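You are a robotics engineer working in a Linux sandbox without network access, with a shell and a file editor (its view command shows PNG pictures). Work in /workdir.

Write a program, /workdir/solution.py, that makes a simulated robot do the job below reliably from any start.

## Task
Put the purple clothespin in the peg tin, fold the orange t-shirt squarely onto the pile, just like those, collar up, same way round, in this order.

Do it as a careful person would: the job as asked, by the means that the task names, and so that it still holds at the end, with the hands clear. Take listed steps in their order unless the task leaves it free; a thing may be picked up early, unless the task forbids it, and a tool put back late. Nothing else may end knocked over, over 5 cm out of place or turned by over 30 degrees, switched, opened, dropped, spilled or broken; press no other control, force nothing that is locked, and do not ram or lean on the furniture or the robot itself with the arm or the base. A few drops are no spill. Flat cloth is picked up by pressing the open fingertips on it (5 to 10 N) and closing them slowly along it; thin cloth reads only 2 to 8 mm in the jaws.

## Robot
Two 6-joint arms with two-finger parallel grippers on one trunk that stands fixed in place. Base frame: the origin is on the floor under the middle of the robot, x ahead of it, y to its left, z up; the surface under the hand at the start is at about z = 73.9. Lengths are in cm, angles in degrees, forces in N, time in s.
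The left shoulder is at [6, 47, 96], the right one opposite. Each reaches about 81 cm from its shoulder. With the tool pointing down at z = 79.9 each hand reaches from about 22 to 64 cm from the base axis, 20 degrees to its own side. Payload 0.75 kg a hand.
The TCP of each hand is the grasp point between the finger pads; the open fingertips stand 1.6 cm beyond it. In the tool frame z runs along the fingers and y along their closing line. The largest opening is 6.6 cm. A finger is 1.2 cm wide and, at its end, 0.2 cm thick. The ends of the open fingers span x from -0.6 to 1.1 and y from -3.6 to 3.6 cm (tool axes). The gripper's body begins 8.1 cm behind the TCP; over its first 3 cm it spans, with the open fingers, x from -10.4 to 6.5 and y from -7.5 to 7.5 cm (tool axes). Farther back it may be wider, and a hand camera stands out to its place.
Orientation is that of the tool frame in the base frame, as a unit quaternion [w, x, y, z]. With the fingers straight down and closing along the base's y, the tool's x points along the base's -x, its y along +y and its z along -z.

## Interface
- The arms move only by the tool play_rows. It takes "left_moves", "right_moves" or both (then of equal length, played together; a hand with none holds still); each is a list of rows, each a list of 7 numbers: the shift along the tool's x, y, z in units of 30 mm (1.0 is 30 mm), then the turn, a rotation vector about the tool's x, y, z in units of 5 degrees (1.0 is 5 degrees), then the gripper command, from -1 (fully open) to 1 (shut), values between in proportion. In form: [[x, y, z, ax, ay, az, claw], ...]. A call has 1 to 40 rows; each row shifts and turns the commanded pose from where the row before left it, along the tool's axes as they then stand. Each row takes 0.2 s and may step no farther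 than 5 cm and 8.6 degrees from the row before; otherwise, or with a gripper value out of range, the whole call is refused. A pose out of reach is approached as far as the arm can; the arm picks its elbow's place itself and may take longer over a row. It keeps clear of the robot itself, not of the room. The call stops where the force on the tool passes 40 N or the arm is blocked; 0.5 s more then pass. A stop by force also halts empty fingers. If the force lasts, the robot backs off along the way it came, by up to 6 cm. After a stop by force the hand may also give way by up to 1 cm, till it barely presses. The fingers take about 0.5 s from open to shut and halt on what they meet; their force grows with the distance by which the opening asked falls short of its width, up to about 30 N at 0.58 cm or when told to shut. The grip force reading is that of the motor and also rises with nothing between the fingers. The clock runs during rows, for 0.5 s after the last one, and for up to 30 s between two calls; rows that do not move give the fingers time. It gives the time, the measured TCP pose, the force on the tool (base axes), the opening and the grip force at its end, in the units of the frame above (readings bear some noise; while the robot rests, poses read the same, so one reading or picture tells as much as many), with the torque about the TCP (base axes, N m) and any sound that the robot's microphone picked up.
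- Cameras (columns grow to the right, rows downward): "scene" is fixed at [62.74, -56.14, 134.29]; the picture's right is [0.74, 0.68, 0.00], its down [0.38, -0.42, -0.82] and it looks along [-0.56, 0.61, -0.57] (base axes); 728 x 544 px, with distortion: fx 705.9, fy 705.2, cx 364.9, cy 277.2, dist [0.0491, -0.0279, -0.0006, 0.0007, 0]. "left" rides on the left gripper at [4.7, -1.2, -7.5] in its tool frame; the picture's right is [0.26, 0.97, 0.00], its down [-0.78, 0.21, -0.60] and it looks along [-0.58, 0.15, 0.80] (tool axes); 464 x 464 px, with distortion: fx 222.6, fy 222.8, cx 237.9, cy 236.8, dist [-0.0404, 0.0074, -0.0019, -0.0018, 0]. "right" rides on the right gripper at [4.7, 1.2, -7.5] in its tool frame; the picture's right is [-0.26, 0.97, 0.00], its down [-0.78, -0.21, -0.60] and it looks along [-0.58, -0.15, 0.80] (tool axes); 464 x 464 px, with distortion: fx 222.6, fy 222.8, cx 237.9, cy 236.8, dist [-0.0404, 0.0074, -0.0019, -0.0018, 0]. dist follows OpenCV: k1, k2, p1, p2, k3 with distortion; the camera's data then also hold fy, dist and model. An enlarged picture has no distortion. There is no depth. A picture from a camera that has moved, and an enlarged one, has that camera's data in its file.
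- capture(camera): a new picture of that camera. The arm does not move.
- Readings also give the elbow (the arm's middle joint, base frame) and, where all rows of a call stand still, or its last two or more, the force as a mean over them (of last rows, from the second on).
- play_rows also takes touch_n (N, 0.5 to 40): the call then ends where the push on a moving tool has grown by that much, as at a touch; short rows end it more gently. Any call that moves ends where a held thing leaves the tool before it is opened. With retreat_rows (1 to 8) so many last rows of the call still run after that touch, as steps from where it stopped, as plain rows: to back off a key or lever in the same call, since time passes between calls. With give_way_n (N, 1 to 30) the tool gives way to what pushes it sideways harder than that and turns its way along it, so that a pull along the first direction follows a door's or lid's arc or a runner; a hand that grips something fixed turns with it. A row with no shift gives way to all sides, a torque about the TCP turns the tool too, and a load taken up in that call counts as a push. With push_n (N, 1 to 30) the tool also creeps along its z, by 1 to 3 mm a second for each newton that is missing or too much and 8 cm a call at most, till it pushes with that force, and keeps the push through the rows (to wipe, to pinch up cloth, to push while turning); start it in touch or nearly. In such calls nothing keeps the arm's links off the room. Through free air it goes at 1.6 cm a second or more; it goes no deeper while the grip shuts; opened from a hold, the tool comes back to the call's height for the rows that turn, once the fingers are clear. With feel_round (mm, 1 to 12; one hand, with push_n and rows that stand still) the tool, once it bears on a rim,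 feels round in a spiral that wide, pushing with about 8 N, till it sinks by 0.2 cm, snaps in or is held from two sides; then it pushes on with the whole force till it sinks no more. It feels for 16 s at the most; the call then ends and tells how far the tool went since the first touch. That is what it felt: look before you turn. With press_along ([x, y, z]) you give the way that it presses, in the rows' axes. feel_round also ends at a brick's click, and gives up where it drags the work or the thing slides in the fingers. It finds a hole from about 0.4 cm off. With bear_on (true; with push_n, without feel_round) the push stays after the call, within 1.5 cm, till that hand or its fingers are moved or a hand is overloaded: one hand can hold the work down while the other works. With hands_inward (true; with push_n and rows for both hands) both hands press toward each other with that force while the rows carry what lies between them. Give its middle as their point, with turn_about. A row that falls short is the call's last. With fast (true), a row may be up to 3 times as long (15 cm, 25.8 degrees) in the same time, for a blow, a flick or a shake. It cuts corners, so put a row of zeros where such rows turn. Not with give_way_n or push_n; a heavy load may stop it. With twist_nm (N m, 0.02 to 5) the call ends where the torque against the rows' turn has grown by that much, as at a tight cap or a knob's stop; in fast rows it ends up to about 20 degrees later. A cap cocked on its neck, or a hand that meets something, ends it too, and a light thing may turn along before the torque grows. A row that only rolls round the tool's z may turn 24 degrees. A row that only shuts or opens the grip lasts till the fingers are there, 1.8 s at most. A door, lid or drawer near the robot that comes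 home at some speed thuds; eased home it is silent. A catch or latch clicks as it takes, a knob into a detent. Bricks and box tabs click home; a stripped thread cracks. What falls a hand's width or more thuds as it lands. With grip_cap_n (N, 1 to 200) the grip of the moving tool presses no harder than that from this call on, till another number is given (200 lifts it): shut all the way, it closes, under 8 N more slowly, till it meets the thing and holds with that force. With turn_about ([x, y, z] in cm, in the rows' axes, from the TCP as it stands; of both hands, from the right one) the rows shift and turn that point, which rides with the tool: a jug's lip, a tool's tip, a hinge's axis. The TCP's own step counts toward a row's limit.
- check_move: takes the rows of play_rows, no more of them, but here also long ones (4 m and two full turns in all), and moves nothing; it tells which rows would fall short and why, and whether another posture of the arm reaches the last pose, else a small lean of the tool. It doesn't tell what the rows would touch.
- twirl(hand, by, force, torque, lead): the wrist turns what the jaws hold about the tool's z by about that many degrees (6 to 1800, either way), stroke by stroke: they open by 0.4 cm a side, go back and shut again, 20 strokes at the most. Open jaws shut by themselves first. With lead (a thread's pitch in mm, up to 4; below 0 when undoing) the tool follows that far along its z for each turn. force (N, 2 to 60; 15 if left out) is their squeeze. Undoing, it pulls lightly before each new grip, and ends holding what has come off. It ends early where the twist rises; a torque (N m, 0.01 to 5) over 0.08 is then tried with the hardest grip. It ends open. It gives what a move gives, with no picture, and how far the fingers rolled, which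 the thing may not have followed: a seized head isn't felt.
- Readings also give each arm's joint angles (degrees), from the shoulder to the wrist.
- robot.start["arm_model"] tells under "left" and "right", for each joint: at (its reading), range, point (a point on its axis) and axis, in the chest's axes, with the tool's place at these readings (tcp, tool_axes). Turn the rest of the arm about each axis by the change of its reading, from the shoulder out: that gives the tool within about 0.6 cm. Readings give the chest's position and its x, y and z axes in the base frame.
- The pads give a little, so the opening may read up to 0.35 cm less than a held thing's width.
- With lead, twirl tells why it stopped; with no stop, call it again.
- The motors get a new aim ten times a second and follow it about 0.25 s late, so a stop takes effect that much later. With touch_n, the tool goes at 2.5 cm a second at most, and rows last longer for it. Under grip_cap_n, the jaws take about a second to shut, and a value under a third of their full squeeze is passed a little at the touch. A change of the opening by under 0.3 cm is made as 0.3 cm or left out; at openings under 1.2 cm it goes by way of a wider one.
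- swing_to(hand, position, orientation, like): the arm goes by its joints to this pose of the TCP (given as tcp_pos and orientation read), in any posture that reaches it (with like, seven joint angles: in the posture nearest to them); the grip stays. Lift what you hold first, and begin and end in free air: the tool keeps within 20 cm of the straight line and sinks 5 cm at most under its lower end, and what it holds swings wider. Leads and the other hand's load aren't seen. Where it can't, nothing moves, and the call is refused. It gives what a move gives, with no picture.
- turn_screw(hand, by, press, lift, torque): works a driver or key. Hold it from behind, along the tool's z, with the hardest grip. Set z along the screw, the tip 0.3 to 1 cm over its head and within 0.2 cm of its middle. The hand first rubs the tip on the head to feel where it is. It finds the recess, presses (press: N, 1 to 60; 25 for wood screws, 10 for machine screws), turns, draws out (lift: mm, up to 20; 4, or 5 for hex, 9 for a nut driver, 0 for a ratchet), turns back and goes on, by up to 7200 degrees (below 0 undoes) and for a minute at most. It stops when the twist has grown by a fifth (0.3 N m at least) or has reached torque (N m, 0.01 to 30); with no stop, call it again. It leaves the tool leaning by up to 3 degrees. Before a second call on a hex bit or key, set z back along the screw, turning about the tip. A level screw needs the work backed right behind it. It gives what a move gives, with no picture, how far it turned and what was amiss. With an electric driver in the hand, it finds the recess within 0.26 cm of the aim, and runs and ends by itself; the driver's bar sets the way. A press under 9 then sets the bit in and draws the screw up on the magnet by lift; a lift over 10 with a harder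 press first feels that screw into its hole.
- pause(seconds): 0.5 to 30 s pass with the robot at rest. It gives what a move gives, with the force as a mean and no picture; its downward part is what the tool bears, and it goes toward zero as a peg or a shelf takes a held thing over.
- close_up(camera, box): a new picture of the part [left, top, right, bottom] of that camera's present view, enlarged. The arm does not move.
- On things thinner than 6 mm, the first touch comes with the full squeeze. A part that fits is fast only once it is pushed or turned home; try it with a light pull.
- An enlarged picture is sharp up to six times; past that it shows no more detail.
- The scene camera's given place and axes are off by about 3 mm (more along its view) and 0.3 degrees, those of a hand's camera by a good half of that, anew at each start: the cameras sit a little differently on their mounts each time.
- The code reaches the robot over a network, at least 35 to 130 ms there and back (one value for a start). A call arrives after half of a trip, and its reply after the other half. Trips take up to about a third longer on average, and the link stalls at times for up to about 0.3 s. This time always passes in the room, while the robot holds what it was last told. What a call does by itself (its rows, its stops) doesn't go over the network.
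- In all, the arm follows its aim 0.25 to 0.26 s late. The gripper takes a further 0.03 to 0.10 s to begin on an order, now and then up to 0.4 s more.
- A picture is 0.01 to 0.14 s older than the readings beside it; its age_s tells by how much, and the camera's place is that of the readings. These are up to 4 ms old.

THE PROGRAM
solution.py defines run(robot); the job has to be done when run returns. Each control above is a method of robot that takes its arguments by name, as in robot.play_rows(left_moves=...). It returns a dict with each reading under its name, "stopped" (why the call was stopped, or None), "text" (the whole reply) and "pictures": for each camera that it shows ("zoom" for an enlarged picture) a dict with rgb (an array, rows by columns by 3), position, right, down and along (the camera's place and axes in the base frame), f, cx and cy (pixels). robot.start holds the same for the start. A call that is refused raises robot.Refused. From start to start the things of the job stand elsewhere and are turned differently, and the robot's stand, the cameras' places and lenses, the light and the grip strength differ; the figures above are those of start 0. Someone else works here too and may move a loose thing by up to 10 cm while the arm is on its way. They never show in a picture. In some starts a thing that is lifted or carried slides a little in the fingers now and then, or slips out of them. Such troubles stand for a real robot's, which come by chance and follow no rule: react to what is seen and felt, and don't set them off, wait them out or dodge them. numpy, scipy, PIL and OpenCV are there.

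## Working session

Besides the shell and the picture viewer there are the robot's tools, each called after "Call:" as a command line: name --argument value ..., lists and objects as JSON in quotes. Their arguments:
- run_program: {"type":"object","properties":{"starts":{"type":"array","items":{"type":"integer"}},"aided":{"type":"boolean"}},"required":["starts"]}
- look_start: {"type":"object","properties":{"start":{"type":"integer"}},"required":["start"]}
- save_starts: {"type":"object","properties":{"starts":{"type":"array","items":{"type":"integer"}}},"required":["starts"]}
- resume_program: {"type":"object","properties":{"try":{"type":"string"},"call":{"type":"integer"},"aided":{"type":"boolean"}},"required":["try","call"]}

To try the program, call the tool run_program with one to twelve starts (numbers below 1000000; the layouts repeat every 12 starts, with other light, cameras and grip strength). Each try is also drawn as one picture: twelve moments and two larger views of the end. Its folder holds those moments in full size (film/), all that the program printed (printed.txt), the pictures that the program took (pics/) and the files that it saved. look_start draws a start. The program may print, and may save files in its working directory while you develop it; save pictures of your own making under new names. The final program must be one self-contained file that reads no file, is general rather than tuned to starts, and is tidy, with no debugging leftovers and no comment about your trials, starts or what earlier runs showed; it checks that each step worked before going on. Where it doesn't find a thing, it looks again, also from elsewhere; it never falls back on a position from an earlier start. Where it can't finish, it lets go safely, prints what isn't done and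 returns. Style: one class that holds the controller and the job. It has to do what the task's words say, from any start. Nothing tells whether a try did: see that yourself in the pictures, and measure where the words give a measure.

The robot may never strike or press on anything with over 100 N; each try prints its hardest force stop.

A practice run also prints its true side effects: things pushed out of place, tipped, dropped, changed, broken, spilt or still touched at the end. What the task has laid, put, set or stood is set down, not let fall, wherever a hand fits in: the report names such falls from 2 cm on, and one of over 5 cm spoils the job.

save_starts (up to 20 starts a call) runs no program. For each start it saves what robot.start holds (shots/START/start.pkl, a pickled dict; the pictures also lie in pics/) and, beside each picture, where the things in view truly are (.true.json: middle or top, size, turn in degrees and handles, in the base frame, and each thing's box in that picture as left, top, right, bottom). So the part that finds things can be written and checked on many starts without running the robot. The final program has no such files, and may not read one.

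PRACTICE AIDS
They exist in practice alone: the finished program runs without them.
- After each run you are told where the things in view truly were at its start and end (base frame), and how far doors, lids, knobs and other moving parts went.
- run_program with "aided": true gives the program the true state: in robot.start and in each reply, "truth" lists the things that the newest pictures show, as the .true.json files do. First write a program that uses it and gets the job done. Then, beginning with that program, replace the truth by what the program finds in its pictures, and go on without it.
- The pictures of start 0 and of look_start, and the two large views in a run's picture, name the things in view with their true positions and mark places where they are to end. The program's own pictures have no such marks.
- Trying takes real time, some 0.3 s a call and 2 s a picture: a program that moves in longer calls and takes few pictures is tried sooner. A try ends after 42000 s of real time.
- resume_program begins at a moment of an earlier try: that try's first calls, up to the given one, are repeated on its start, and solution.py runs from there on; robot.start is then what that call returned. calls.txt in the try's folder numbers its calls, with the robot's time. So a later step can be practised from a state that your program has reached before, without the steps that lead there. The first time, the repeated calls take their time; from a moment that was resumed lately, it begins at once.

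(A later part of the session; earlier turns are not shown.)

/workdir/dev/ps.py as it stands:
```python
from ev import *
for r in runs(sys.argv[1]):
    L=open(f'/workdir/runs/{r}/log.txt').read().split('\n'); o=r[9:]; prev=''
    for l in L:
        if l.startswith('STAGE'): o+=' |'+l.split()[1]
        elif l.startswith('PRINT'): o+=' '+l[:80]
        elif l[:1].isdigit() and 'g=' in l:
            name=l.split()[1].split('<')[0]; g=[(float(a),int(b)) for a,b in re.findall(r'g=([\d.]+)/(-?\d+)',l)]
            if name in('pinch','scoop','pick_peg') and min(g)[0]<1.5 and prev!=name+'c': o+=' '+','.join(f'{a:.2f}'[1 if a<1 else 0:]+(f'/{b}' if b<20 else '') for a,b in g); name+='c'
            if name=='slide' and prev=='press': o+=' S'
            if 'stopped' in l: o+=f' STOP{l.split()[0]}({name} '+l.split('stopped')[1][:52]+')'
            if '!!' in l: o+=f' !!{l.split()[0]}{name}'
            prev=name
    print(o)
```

Call:
run_program --starts '[900004,654320,480010,18189,131076,262153,393218,524295,655373,786438,917515,49163]' --aided true

```text
start 900004: the program ran to its end; ended at 267 s after 202 calls; force stops 0; side effects: none; picture: runs/056_start900004/film.png
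truly, at the start (base frame, cm): purple clothespin middle [37.2, 35.0, 73.7], turned -107.0 degrees; peg tin top [27.3, -31.2, 73.7], turned -174.0 degrees; orange t-shirt middle [44.5, -4.1, 73.5], its own corners (two of the hem, then the upper outer ends) [[21.8, -21.5, 73.4], [20.7, 11.7, 73.5], [55.1, 21.4, 73.5], [56.7, -29.0, 73.5]], the middle of its top edge [64.7, -3.5, 73.4], 100% lying open; peg tin middle [27.3, -31.2, 75.3], turned -84.0 degrees; clothespin jaw middle [36.4, 35.2, 73.7], turned to -0.0 degrees (shut 0.0, open 14.0); folded child t-shirt middle [49.1, -44.4, 76.4], turned -74.0 degrees; folded child t-shirt middle [49.0, -43.4, 74.2], turned -77.0 degrees
truly, at the end (base frame, cm): purple clothespin middle [27.2, -31.0, 74.1], turned -4.0 degrees; peg tin top [27.3, -31.2, 73.7], turned -174.0 degrees; orange t-shirt middle [48.5, -44.1, 78.6], its own corners (two of the hem, then the upper outer ends) [[56.5, -38.1, 78.4], [55.8, -43.1, 78.2], [52.8, -39.8, 78.1], [54.2, -48.7, 78.9]], the middle of its top edge [59.1, -40.1, 77.6], 28% lying open; folded child t-shirt middle [49.1, -44.4, 76.4], turned -74.0 degrees; folded child t-shirt middle [49.0, -43.4, 74.2], turned -77.0 degrees; peg tin middle [27.3, -31.2, 75.3], turned -84.0 degrees; clothespin jaw middle [27.2, -31.8, 74.1], turned to -0.0 degrees (shut 0.0, open 14.0); mending carton middle [62.5, 55.8, 79.2], turned -93.0 degrees; rag carton middle [66.7, -72.2, 79.2], turned -83.0 degrees
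truly, parts that move: clothespin jaw turns from 0 (shut) to 14 (open) degrees: -0 at the start, -0 to 2 on the way, -0 at the end

start 654320: the program ran to its end; ended at 286 s after 233 calls; force stops 0; side effects: none; picture: runs/056_start654320/film.png
truly, at the start (base frame, cm): purple clothespin middle [28.4, 46.8, 75.2], turned -62.0 degrees; peg tin top [30.3, -25.0, 75.1], turned 168.0 degrees; orange t-shirt middle [50.4, 11.2, 74.9], its own corners (two of the hem, then the upper outer ends) [[29.0, -7.8, 74.9], [25.6, 25.3, 74.9], [59.2, 37.4, 75.0], [64.3, -12.8, 75.0]], the middle of its top edge [70.5, 13.2, 74.8], 100% lying open; peg tin middle [30.3, -25.0, 76.7], turned -102.0 degrees; clothespin jaw middle [27.7, 46.4, 75.2], turned to -0.0 degrees (shut 0.0, open 14.0); folded child t-shirt middle [55.0, -36.7, 77.8], turned -98.0 degrees
truly, at the end (base frame, cm): purple clothespin middle [29.9, -24.5, 75.4], turned 1.0 degrees; peg tin top [30.3, -25.0, 75.1], turned 168.0 degrees; orange t-shirt middle [53.9, -36.4, 79.9], its own corners (two of the hem, then the upper outer ends) [[60.4, -31.2, 79.7], [60.6, -41.1, 80.0], [56.4, -34.3, 79.3], [59.3, -41.8, 80.6]], the middle of its top edge [66.0, -39.2, 79.0], 32% lying open; folded child t-shirt middle [55.0, -36.7, 77.8], turned -98.0 degrees; folded child t-shirt middle [54.9, -36.9, 75.7], turned -100.0 degrees; peg tin middle [30.3, -25.0, 76.7], turned -102.0 degrees; clothespin jaw middle [30.0, -24.5, 76.2], turned to -0.0 degrees (shut 0.0, open 14.0); rag carton middle [66.6, -62.3, 80.7], turned -84.0 degrees; mending carton middle [64.1, 65.7, 80.7], turned -94.0 degrees
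truly, parts that move: clothespin jaw turns from 0 (shut) to 14 (open) degrees: -0 at the start, -0 to -0 on the way, -0 at the end

start 480010: the program ran to its end; ended at 270 s after 212 calls; force stops 0; side effects: none; picture: runs/056_start480010/film.png
truly, at the start (base frame, cm): purple clothespin middle [29.5, 20.2, 74.8], turned 17.0 degrees; peg tin top [32.9, -38.8, 74.7], turned -163.0 degrees; orange t-shirt middle [49.9, 0.9, 74.5], its own corners (two of the hem, then the upper outer ends) [[26.9, -15.9, 74.5], [26.6, 17.4, 74.5], [61.2, 26.2, 74.6], [61.6, -24.3, 74.6]], the middle of its top edge [70.2, 1.0, 74.5], 100% lying open; clothespin jaw middle [29.8, 19.5, 74.8], turned to -0.0 degrees (shut 0.0, open 14.0); peg tin middle [32.9, -38.8, 76.3], turned -73.0 degrees
truly, at the end (base frame, cm): purple clothespin middle [33.0, -36.9, 75.2], turned 8.0 degrees; peg tin top [32.8, -38.7, 74.7], turned -163.0 degrees; orange t-shirt middle [57.4, -44.0, 79.7], its own corners (two of the hem, then the upper outer ends) [[64.0, -40.9, 79.2], [64.4, -45.5, 79.3], [61.6, -38.4, 79.4], [63.0, -49.5, 80.6]], the middle of its top edge [69.2, -41.1, 78.6], 27% lying open; folded child t-shirt middle [57.8, -42.6, 77.4], turned -80.0 degrees; folded child t-shirt middle [57.8, -41.7, 75.3], turned -83.0 degrees; peg tin middle [32.8, -38.7, 76.3], turned -73.0 degrees; clothespin jaw middle [33.2, -37.7, 75.2], turned to -0.0 degrees (shut 0.0, open 14.0); rag carton middle [68.8, -70.0, 80.3], turned -84.0 degrees; mending carton middle [67.9, 58.0, 80.3], turned -95.0 degrees
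truly, parts that move: clothespin jaw turns from 0 (shut) to 14 (open) degrees: -0 at the start, -0 to -0 on the way, -0 at the end

start 18189: the program ran to its end; ended at 286 s after 229 calls; force stops 0; side effects: none; picture: runs/056_start18189/film.png
truly, at the start (base frame, cm): purple clothespin middle [38.7, 24.7, 73.9], turned -160.0 degrees; peg tin top [31.1, -35.1, 73.8], turned -177.0 degrees; orange t-shirt middle [43.0, -3.7, 73.6], its own corners (two of the hem, then the upper outer ends) [[21.6, -22.5, 73.6], [18.4, 10.6, 73.6], [52.0, 22.5, 73.7], [56.9, -27.7, 73.7]], the middle of its top edge [63.2, -1.8, 73.6], 100% lying open; clothespin jaw middle [38.3, 25.4, 73.9], turned to -0.0 degrees (shut 0.0, open 14.0); peg tin middle [31.1, -35.1, 75.4], turned -87.0 degrees; folded child t-shirt middle [54.0, -44.1, 76.5], turned -100.0 degrees; folded child t-shirt middle [53.8, -43.8, 74.4], turned -103.0 degrees
truly, at the end (base frame, cm): purple clothespin middle [31.1, -35.0, 74.3], turned 176.0 degrees; peg tin top [31.1, -35.1, 73.8], turned -177.0 degrees; orange t-shirt middle [53.5, -43.8, 78.7], its own corners (two of the hem, then the upper outer ends) [[60.6, -42.6, 78.4], [60.8, -48.2, 78.5], [57.3, -41.7, 78.4], [59.1, -47.8, 79.0]], the middle of its top edge [64.9, -46.4, 77.7], 30% lying open; folded child t-shirt middle [54.0, -44.1, 76.5], turned -100.0 degrees; folded child t-shirt middle [53.8, -43.8, 74.4], turned -103.0 degrees; peg tin middle [31.1, -35.1, 75.4], turned -87.0 degrees; clothespin jaw middle [31.1, -34.2, 74.3], turned to -0.0 degrees (shut 0.0, open 14.0); mending carton middle [55.5, 57.1, 79.4], turned -89.0 degrees; rag carton middle [69.4, -70.1, 79.4], turned -79.0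 degrees
truly, parts that move: clothespin jaw turns from 0 (shut) to 14 (open) degrees: -0 at the start, -0 to -0 on the way, -0 at the end

start 131076: the program ran to its end; ended at 280 s after 216 calls; force stops 0; side effects: none; picture: runs/056_start131076/film.png
truly, at the start (base frame, cm): purple clothespin middle [25.2, 35.2, 73.7], turned -132.0 degrees; peg tin top [24.5, -24.8, 73.7], turned -178.0 degrees; orange t-shirt middle [44.4, 4.2, 73.5], its own corners (two of the hem, then the upper outer ends) [[22.8, -14.5, 73.4], [19.8, 18.6, 73.5], [53.5, 30.3, 73.5], [58.1, -19.9, 73.6]], the middle of its top edge [64.6, 6.0, 73.4], 100% lying open; peg tin middle [24.5, -24.8, 75.3], turned -88.0 degrees; clothespin jaw middle [24.6, 35.6, 73.7], turned to -0.0 degrees (shut 0.0, open 14.0)
truly, at the end (base frame, cm): purple clothespin middle [24.1, -25.3, 74.1], turned 174.0 degrees; peg tin top [24.5, -24.8, 73.7], turned -178.0 degrees; orange t-shirt middle [47.3, -40.0, 78.6], its own corners (two of the hem, then the upper outer ends) [[54.3, -36.7, 78.4], [55.2, -40.8, 78.3], [50.4, -34.0, 78.3], [53.9, -43.3, 79.0]], the middle of its top edge [58.4, -36.5, 77.6], 28% lying open; folded child t-shirt middle [48.0, -40.1, 76.4], turned -72.0 degrees; folded child t-shirt middle [47.9, -39.2, 74.3], turned -75.0 degrees; peg tin middle [24.5, -24.8, 75.3], turned -88.0 degrees; clothespin jaw middle [24.1, -24.5, 74.1], turned to -0.0 degrees (shut 0.0, open 14.0); rag carton middle [66.4, -64.2, 79.3], turned -80.0 degrees; mending carton middle [56.0, 63.4, 79.3], turned -90.0 degrees
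truly, parts that move: clothespin jaw turns from 0 (shut) to 14 (open) degrees: -0 at the start, -0 to -0 on the way, -0 at the end

start 262153: the program ran to its end; ended at 276 s after 195 calls; force stops 0; side effects: none; picture: runs/056_start262153/film.png
truly, at the start (base frame, cm): purple clothespin middle [29.1, 24.8, 74.8], turned 60.0 degrees; peg tin top [26.7, -49.7, 74.7], turned -179.0 degrees; orange t-shirt middle [46.8, -11.1, 74.5], its own corners (two of the hem, then the upper outer ends) [[22.4, -25.9, 74.5], [24.9, 7.3, 74.5], [60.1, 13.3, 74.6], [56.4, -37.1, 74.6]], the middle of its top edge [67.0, -12.6, 74.5], 100% lying open; folded child t-shirt middle [50.0, -51.2, 77.4], turned -111.0 degrees; folded child t-shirt middle [49.9, -50.8, 75.3], turned -113.0 degrees; peg tin middle [26.7, -49.7, 76.3], turned -89.0 degrees; clothespin jaw middle [29.9, 24.5, 74.8], turned to -0.0 degrees (shut 0.0, open 14.0)
truly, at the end (base frame, cm): purple clothespin middle [26.7, -49.4, 75.2], turned -179.0 degrees; peg tin top [26.7, -49.7, 74.7], turned -179.0 degrees; orange t-shirt middle [48.7, -51.0, 79.7], its own corners (two of the hem, then the upper outer ends) [[55.3, -51.0, 79.3], [54.5, -54.8, 79.4], [54.3, -48.8, 79.5], [55.1, -56.6, 80.3]], the middle of its top edge [58.7, -54.3, 78.8], 27% lying open; folded child t-shirt middle [50.0, -51.2, 77.4], turned -111.0 degrees; folded child t-shirt middle [49.9, -50.8, 75.3], turned -113.0 degrees; peg tin middle [26.7, -49.7, 76.3], turned -89.0 degrees; clothespin jaw middle [26.6, -48.6, 75.2], turned to -0.0 degrees (shut 0.0, open 14.0); mending carton middle [69.3, 44.4, 80.3], turned -99.0 degrees; rag carton middle [59.8, -83.2, 80.3], turned -89.0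 degrees
truly, parts that move: clothespin jaw turns from 0 (shut) to 14 (open) degrees: -0 at the start, -0 to -0 on the way, -0 at the end

start 393218: the program ran to its end; ended at 261 s after 190 calls; force stops 0; side effects: none; picture: runs/056_start393218/film.png
truly, at the start (base frame, cm): purple clothespin middle [38.0, 25.7, 75.3], turned -161.0 degrees; peg tin top [33.8, -42.2, 75.2], turned 170.0 degrees; orange t-shirt middle [47.2, -10.3, 75.0], its own corners (two of the hem, then the upper outer ends) [[22.8, -25.1, 75.0], [25.5, 8.1, 75.0], [60.6, 13.9, 75.1], [56.6, -36.4, 75.1]], the middle of its top edge [67.4, -11.9, 74.9], 100% lying open; peg tin middle [33.8, -42.2, 76.8], turned -100.0 degrees; folded child t-shirt middle [55.9, -51.3, 77.9], turned -122.0 degrees; folded child t-shirt middle [55.8, -50.4, 75.8], turned -125.0 degrees; clothespin jaw middle [37.7, 26.4, 75.3], turned to -0.0 degrees (shut 0.0, open 14.0)
truly, at the end (base frame, cm): purple clothespin middle [33.6, -42.4, 75.7], turned -179.0 degrees; peg tin top [33.8, -42.2, 75.2], turned 170.0 degrees; orange t-shirt middle [54.9, -51.2, 80.3], its own corners (two of the hem, then the upper outer ends) [[61.5, -53.4, 79.6], [59.6, -55.9, 79.9], [60.8, -48.5, 79.8], [57.5, -58.6, 81.4]], the middle of its top edge [63.4, -56.5, 79.1], 25% lying open; folded child t-shirt middle [55.9, -51.3, 77.9], turned -122.0 degrees; folded child t-shirt middle [55.8, -50.4, 75.8], turned -125.0 degrees; peg tin middle [33.8, -42.2, 76.8], turned -100.0 degrees; clothespin jaw middle [33.5, -41.6, 75.7], turned to -0.0 degrees (shut 0.0, open 14.0); rag carton middle [60.1, -81.5, 80.8], turned -90.0 degrees; mending carton middle [71.9, 46.0, 80.8],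 turned -100.0 degrees
truly, parts that move: clothespin jaw turns from 0 (shut) to 14 (open) degrees: -0 at the start, -0 to -0 on the way, -0 at the end

start 524295: the program ran to its end; ended at 268 s after 209 calls; force stops 0; side effects: none; picture: runs/056_start524295/film.png
truly, at the start (base frame, cm): purple clothespin middle [31.1, 38.0, 75.3], turned 16.0 degrees; peg tin top [30.7, -22.7, 75.3], turned 176.0 degrees; orange t-shirt middle [48.1, 8.2, 75.1], its own corners (two of the hem, then the upper outer ends) [[25.9, -9.7, 75.0], [24.0, 23.5, 75.1], [58.1, 34.1, 75.2], [61.0, -16.3, 75.2]], the middle of its top edge [68.3, 9.4, 75.0], 100% lying open; peg tin middle [30.7, -22.7, 76.9], turned -94.0 degrees; clothespin jaw middle [31.4, 37.2, 75.3], turned to -0.0 degrees (shut 0.0, open 14.0); folded child t-shirt middle [56.1, -36.2, 78.0], turned -74.0 degrees; folded child t-shirt middle [56.0, -35.3, 75.9], turned -76.0 degrees
truly, at the end (base frame, cm): purple clothespin middle [30.5, -22.7, 75.7], turned -1.0 degrees; peg tin top [30.6, -22.9, 75.3], turned 176.0 degrees; orange t-shirt middle [54.7, -36.0, 80.2], its own corners (two of the hem, then the upper outer ends) [[60.7, -32.6, 80.5], [59.8, -34.2, 79.8], [57.6, -34.7, 79.8], [61.4, -39.5, 81.0]], the middle of its top edge [65.9, -32.3, 79.2], 29% lying open; folded child t-shirt middle [56.1, -36.2, 78.0], turned -74.0 degrees; folded child t-shirt middle [56.0, -35.3, 75.9], turned -76.0 degrees; peg tin middle [30.6, -22.9, 76.9], turned -94.0 degrees; clothespin jaw middle [30.6, -23.5, 75.7], turned to -0.0 degrees (shut 0.0, open 14.0); rag carton middle [70.5, -61.6, 80.9], turned -82.0 degrees
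truly, parts that move: clothespin jaw turns from 0 (shut) to 14 (open) degrees: -0 at the start, -0 to -0 on the way, -0 at the end

start 655373: the program ran to its end; ended at 275 s after 205 calls; force stops 0; side effects: none; picture: runs/056_start655373/film.png
truly, at the start (base frame, cm): purple clothespin middle [26.3, 36.7, 74.9], turned -52.0 degrees; peg tin top [33.4, -22.3, 74.8], turned -174.0 degrees; orange t-shirt middle [49.7, 8.4, 74.6], its own corners (two of the hem, then the upper outer ends) [[28.3, -10.5, 74.6], [25.0, 22.7, 74.6], [58.6, 34.6, 74.7], [63.6, -15.6, 74.7]], the middle of its top edge [69.8, 10.4, 74.6], 100% lying open; clothespin jaw middle [25.8, 36.1, 74.9], turned to -0.0 degrees (shut 0.0, open 14.0); peg tin middle [33.4, -22.3, 76.4], turned -84.0 degrees
truly, at the end (base frame, cm): purple clothespin middle [33.1, -22.3, 75.3], turned 0.0 degrees; peg tin top [33.4, -22.3, 74.8], turned -174.0 degrees; orange t-shirt middle [56.0, -28.8, 79.8], its own corners (two of the hem, then the upper outer ends) [[63.0, -24.8, 79.9], [63.5, -29.5, 79.6], [60.8, -23.1, 79.8], [61.8, -32.8, 80.7]], the middle of its top edge [67.5, -29.0, 79.4], 27% lying open; folded child t-shirt middle [56.6, -28.2, 77.5], turned -86.0 degrees; folded child t-shirt middle [56.4, -28.0, 75.4], turned -89.0 degrees; peg tin middle [33.4, -22.3, 76.4], turned -84.0 degrees; clothespin jaw middle [33.2, -23.1, 75.3], turned to -0.0 degrees (shut 0.0, open 14.0); rag carton middle [76.1, -58.6, 80.4], turned -79.0 degrees
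truly, parts that move: clothespin jaw turns from 0 (shut) to 14 (open) degrees: -0 at the start, -0 to 1.1 on the way, -0 at the end

start 786438: the program ran to its end; ended at 283 s after 208 calls; force stops 0; side effects: none; picture: runs/056_start786438/film.png
truly, at the start (base frame, cm): purple clothespin middle [44.2, 34.0, 74.4], turned -143.0 degrees; peg tin top [24.6, -33.2, 74.4], turned 168.0 degrees; orange t-shirt middle [45.9, 3.0, 74.2], its own corners (two of the hem, then the upper outer ends) [[23.6, -14.9, 74.1], [21.8, 18.4, 74.2], [56.0, 28.8, 74.3], [58.7, -21.6, 74.2]], the middle of its top edge [66.1, 4.1, 74.1], 100% lying open; clothespin jaw middle [43.6, 34.6, 74.4], turned to -0.0 degrees (shut 0.0, open 14.0); peg tin middle [24.6, -33.2, 76.0], turned -102.0 degrees; folded child t-shirt middle [53.0, -40.2, 77.1], turned -66.0 degrees; folded child t-shirt middle [52.7, -40.0, 74.9], turned -68.0 degrees
truly, at the end (base frame, cm): purple clothespin middle [24.1, -33.0, 74.8], turned -177.0 degrees; orange t-shirt middle [52.7, -40.4, 79.5], its own corners (two of the hem, then the upper outer ends) [[58.2, -35.3, 79.3], [58.9, -39.4, 79.5], [53.1, -36.8, 79.2], [59.5, -42.5, 79.9]], the middle of its top edge [62.9, -35.5, 78.3], 28% lying open; folded child t-shirt middle [53.0, -40.2, 77.1], turned -66.0 degrees; folded child t-shirt middle [52.7, -40.0, 74.9], turned -68.0 degrees; rag carton middle [62.4, -66.2, 79.9], turned -84.0 degrees; peg tin middle [24.7, -33.2, 76.0], turned -102.0 degrees; clothespin jaw middle [23.9, -32.2, 74.8], turned to -0.0 degrees (shut 0.0, open 14.0); mending carton middle [61.0, 61.7, 79.9], turned -94.0 degrees
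truly, parts that move: clothespin jaw turns from 0 (shut) to 14 (open) degrees: -0 at the start, -0 to -0 on the way, -0 at the end

start 917515: the program ran to its end; ended at 267 s after 205 calls; force stops 0; side effects: none; picture: runs/056_start917515/film.png
truly, at the start (base frame, cm): purple clothespin middle [34.4, 32.4, 75.2], turned 114.0 degrees; peg tin top [26.0, -37.4, 75.1], turned 167.0 degrees; orange t-shirt middle [43.0, 0.4, 74.9], its own corners (two of the hem, then the upper outer ends) [[19.7, -16.0, 74.9], [20.0, 17.3, 74.9], [54.8, 25.5, 75.0], [54.2, -25.0, 75.0]], the middle of its top edge [63.3, 0.2, 74.9], 100% lying open; peg tin middle [26.0, -37.4, 76.7], turned -103.0 degrees; folded child t-shirt middle [48.7, -42.5, 77.8], turned -93.0 degrees; folded child t-shirt middle [48.5, -42.4, 75.7], turned -95.0 degrees; clothespin jaw middle [35.1, 32.8, 75.2], turned to -0.0 degrees (shut 0.0, open 14.0)
truly, at the end (base frame, cm): purple clothespin middle [26.0, -37.3, 75.6], turned -176.0 degrees; orange t-shirt middle [48.2, -42.6, 80.1], its own corners (two of the hem, then the upper outer ends) [[56.1, -39.8, 79.7], [55.1, -45.3, 79.7], [53.9, -38.0, 79.9], [53.4, -47.6, 80.3]], the middle of its top edge [59.4, -43.8, 79.0], 27% lying open; folded child t-shirt middle [48.7, -42.5, 77.8], turned -93.0 degrees; folded child t-shirt middle [48.5, -42.4, 75.7], turned -95.0 degrees; peg tin middle [26.0, -37.4, 76.7], turned -103.0 degrees; clothespin jaw middle [25.9, -36.5, 75.6], turned to -0.0 degrees (shut 0.0, open 14.0); rag carton middle [63.3, -71.2, 80.7], turned -85.0 degrees; mending carton middle [63.0, 56.8, 80.7], turned -95.0 degrees
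truly, parts that move: clothespin jaw turns from 0 (shut) to 14 (open) degrees: -0 at the start, -0 to -0 on the way, -0 at the end

start 49163: the program ran to its end; ended at 255 s after 191 calls; force stops 0; side effects: none; picture: runs/056_start49163/film.png
truly, at the start (base frame, cm): purple clothespin middle [52.8, 24.0, 74.7], turned 88.0 degrees; peg tin top [33.3, -41.8, 74.7], turned 179.0 degrees; orange t-shirt middle [50.6, -12.0, 74.5], its own corners (two of the hem, then the upper outer ends) [[26.6, -27.5, 74.4], [28.3, 5.8, 74.5], [63.3, 12.6, 74.5], [60.8, -37.8, 74.5]], the middle of its top edge [70.8, -13.1, 74.4], 100% lying open; peg tin middle [33.3, -41.8, 76.3], turned -91.0 degrees; clothespin jaw middle [53.6, 24.1, 74.7], turned to -0.0 degrees (shut 0.0, open 14.0); folded child t-shirt middle [54.3, -55.1, 77.4], turned -87.0 degrees
truly, at the end (base frame, cm): purple clothespin middle [33.1, -42.1, 75.1], turned -178.0 degrees; peg tin top [33.3, -41.8, 74.7], turned 179.0 degrees; orange t-shirt middle [53.6, -55.4, 79.8], its own corners (two of the hem, then the upper outer ends) [[60.0, -53.6, 80.1], [60.1, -56.4, 80.0], [56.3, -52.7, 79.3], [59.4, -60.7, 80.5]], the middle of its top edge [64.4, -55.2, 78.7], 25% lying open; folded child t-shirt middle [54.3, -55.1, 77.4], turned -87.0 degrees; folded child t-shirt middle [54.3, -54.3, 75.3], turned -90.0 degrees; peg tin middle [33.3, -41.8, 76.3], turned -91.0 degrees; clothespin jaw middle [33.0, -41.3, 75.1], turned to -0.0 degrees (shut 0.0, open 14.0); rag carton middle [64.3, -83.2, 80.3], turned -90.0 degrees; mending carton middle [74.6, 44.4, 80.3], turned -100.0 degrees
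truly, parts that move: clothespin jaw turns from 0 (shut) to 14 (open) degrees: -0 at the start, -0 to -0 on the way, -0 at the end
```

```bash
cd /workdir/dev && python3 ps.py 056 | cut -c1-260; python3 sq.py 056 last | cut -c1-260; cat sq.py
```

```text
18189 |0 1.18/13 1.25/11 |1 .27,.15 |2 .23,.27 |3 .30,.23 |4 .30 |5 .76 |6
49163 |0 1.22/12 1.22/12 |1 .23,.16 |2 .18,.33 |3 .32,.39/9 |4 .40 |5 .93 |6
131076 |0 1.21/13 1.23/12 |1 .29,.22 |2 .22,.24 |3 .26,.22 |4 .33 |5 1.03 |6
262153 |0 1.22/12 1.21/13 |1 .22,.16 |2 .17,.28 |3 .25,.28 |4 .30 |5 .89 |6
393218 |0 1.22/13 1.22/12 |1 .21,.18 |2 .18,.23 |3 .26,.31 |4 .31 |5 .94 |6
480010 |0 1.25/11 1.30/14 |1 .21,.21 |2 .21,.21 |3 .26,.31 |4 .31 |5 .96 |6
524295 |0 1.22/16 1.27/11 |1 .22,.22 |2 .19,.38/7 |3 .32,.35 |4 .35 |5 .76 |6
654320 |0 1.23/11 .88 |1 .21,.21 |2 .21,.21 |3 .28,.32 |4 .32 |5 .73 |6
655373 |0 1.28/11 1.25/11 |1 .21,.14 |2 .18,.50/5 |3 .27,.14 |4 .40 |5 .86 |6
786438 |0 1.19/15 1.21/15 |1 .22,.24 |2 .24,.24 |3 .33,.31 |4 .40/7 |5 1.03/19 |6
900004 |0 1.25/14 1.25/14 |1 .22,.22 |2 .18,.36 |3 .21,.24 |4 .43/7 |5 .97 |6
917515 |0 1.20/16 1.19/14 |1 .22,.18 |2 .20,.27 |3 .25,.25 |4 .29 |5 .70/17 |6
  18189 fit -9.8,10.8 11.1,7.8 5.6,-10.2 -9.1,-7.2 | neck [ 9.1 -2.3] top 3.9 Q -9.8,10.9 10.9,7.2 9.4,-10.1 -9.4,-7.6
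  18189 fit -10.7,9.1 9.6,9.7 8.9,-9.7 -9.4,-8.0 | neck [11.1 -0.4] top 3.2 Q -11.3,9.5 9.8,9.3 10.8,-9.5 -9.5,-8.7
  49163 fit -10.4,8.0 9.3,8.2 8.6,-9.2 -10.2,-8.1 | neck [10.1 -0.6] top 4.0 Q -11.1,8.3 10.2,8.1 9.2,-8.3 -10.4,-8.2
 131076 fit -8.1,10.9 10.9,7.9 8.4,-9.9 -10.1,-6.4 | neck [11.6 -1.8] top 3.9 Q -8.3,11.1 12.9,6.5 9.3,-10.3 -10.4,-6.0
 131076 fit -10.4,9.0 10.4,9.6 9.0,-9.6 -10.2,-7.8 | neck [11.   0.2] top 3.2 Q -10.8,9.6 10.9,8.6 10.2,-8.8 -10.7,-7.7
 262153 fit -11.4,7.1 8.5,10.1 7.9,-9.6 -10.5,-9.0 | neck [9.2 0.2] top 3.7 Q -12.2,7.6 8.6,10.8 8.3,-8.3 -11.1,-8.7
 393218 fit -10.5,7.6 9.1,8.4 8.0,-9.1 -10.1,-8.6 | neck [ 9.1 -0.4] top 3.9 Q -11.0,7.5 9.5,8.4 9.0,-7.6 -10.6,-8.5
 480010 fit -10.3,6.2 9.6,7.3 9.1,-9.8 -9.3,-10.5 | neck [11.5 -0.5] top 3.9 Q -11.1,6.3 11.0,6.6 10.1,-9.7 -9.5,-11.2
 480010 fit -9.9,7.3 9.3,7.8 9.3,-9.6 -10.6,-8.5 | neck [11.5 -0.5] top 3.9 Q -11.1,7.1 11.0,7.0 10.1,-9.5 -11.2,-9.1
 524295 fit -8.5,10.2 10.2,8.3 9.8,-9.2 -9.8,-7.0 | neck [11.6 -0.7] top 3.7 Q -8.5,10.1 12.4,8.0 9.4,-9.7 -10.2,-5.9
 524295 fit -11.5,9.0 9.1,9.7 9.2,-9.0 -10.8,-7.5 | neck [10.5  1. ] top 3.2 Q -11.5,9.3 9.9,9.9 10.1,-7.8 -11.2,-7.0
 654320 fit -7.5,13.1 11.0,9.1 8.6,-9.9 -10.1,-5.0 | neck [11.9 -0.4] top 3.8 Q -7.8,13.1 11.6,9.9 9.9,-8.7 -10.6,-4.7
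 654320 fit -11.0,10.9 10.2,8.7 8.9,-10.4 -10.1,-9.0 | neck [11.2 -0.9] top 3.6 Q -11.8,9.0 9.9,9.2 10.0,-9.5 -10.9,-8.6
 655373 fit -10.4,7.2 9.6,9.3 9.6,-9.0 -8.2,-9.3 | neck [11.4 -0.7] top 3.9 Q -11.0,6.8 9.8,9.6 9.2,-8.3 -8.9,-9.3
 655373 fit -10.4,7.5 9.8,8.7 8.8,-9.5 -10.1,-8.9 | neck [10.8 -1.6] top 3.7 Q -11.3,7.2 9.9,9.0 9.8,-8.1 -10.5,-9.2
 786438 fit -9.5,8.0 9.9,8.0 8.8,-9.7 -8.9,-8.8 | neck [11.1 -0.8] top 4.1 Q -9.9,7.9 11.4,8.1 10.0,-9.7 -9.4,-9.1
 786438 fit -10.4,8.2 9.7,9.1 8.9,-9.0 -9.5,-8.5 | neck [11.   0.3] top 4.0 Q -11.1,8.5 10.3,9.4 10.5,-8.9 -10.0,-8.9
 900004 fit -8.6,9.5 10.3,8.6 8.9,-9.7 -9.9,-7.3 | neck [11.5 -0.3] top 3.1 Q -8.8,9.6 11.3,7.8 10.0,-10.4 -10.5,-6.6
 900004 fit -10.2,9.1 9.4,9.5 8.9,-8.7 -10.0,-7.6 | neck [10.8  1.4] top 3.0 Q -10.7,9.5 9.5,9.3 10.1,-9.0 -10.2,-7.5
 917515 fit -9.8,8.5 8.9,9.4 10.4,-9.3 -9.4,-8.0 | neck [11.4  0.2] top 3.5 Q -10.2,8.5 10.7,9.8 11.8,-8.5 -9.9,-8.4
 917515 fit -9.8,8.7 9.2,8.9 9.1,-10.1 -11.0,-7.4 | neck [10.8 -0.7] top 3.7 Q -10.4,8.7 10.2,9.1 10.3,-9.5 -11.0,-8.2
"""sq.py RUNNO [last]: every fit of the last stage (or first and last)"""
from st import *
T=[]
for r in runs(sys.argv[1]):
    I=stage_items(r); t=p=None; rows=[]
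    g=pickle.loads(pickle.load(open(f'/workdir/runs/{r}/states.pkl','rb'))[6][1])['pile'] if 6 in I else None
    for k,v in I.get(6,[]):
        if isinstance(k,int): t=tr(v,'orange') or t; p=max([x for x in (tr(v,'folded'),p) if x],key=lambda x:x['centre'][2],default=None)
        if k=='fit' and v['thing']=='shirt':
            q=v['res'][0]; A=np.array([core.heading(g[2]),core.heading(g[2]+90)])[:,:2]; C=(q.reshape(4,2)-g[:2])@A.T
            o=f"{r[9:]:>7} fit "+' '.join(f'{a:.1f},{b:.1f}' for a,b in C)
            if t: Q=loc(t['corners'],p); Q=Q[np.argsort(-np.arctan2(Q[:,1],Q[:,0]))]; o+=f" | neck {loc(t['neck'],p)[:2]} top {t['top_z']-p['foot_top_z'][1]:.1f} Q "+' '.join(f'{a:.1f},{b:.1f}' for a,b,_ in Q)
            im=aligned(dec(v['views'][-1]),g,np.mean(v['args'][1]),266,16); cv2.putText(im,f'{r} #{len(rows)}',(3,14),0,.5,(0,0,255))
            cv2.polylines(im,[((16-core.packet_outline([0,0,0,*g[3:]])[:,1::-1])*266/32).round().astype(np.int32)],True,(255,255,255)); rows.append((o,im))
    if sys.argv[2:]: rows=rows[:1]+rows[1:][-1:]
    for o,im in rows: print(o); T.append(im)
sheet(T,6)
```

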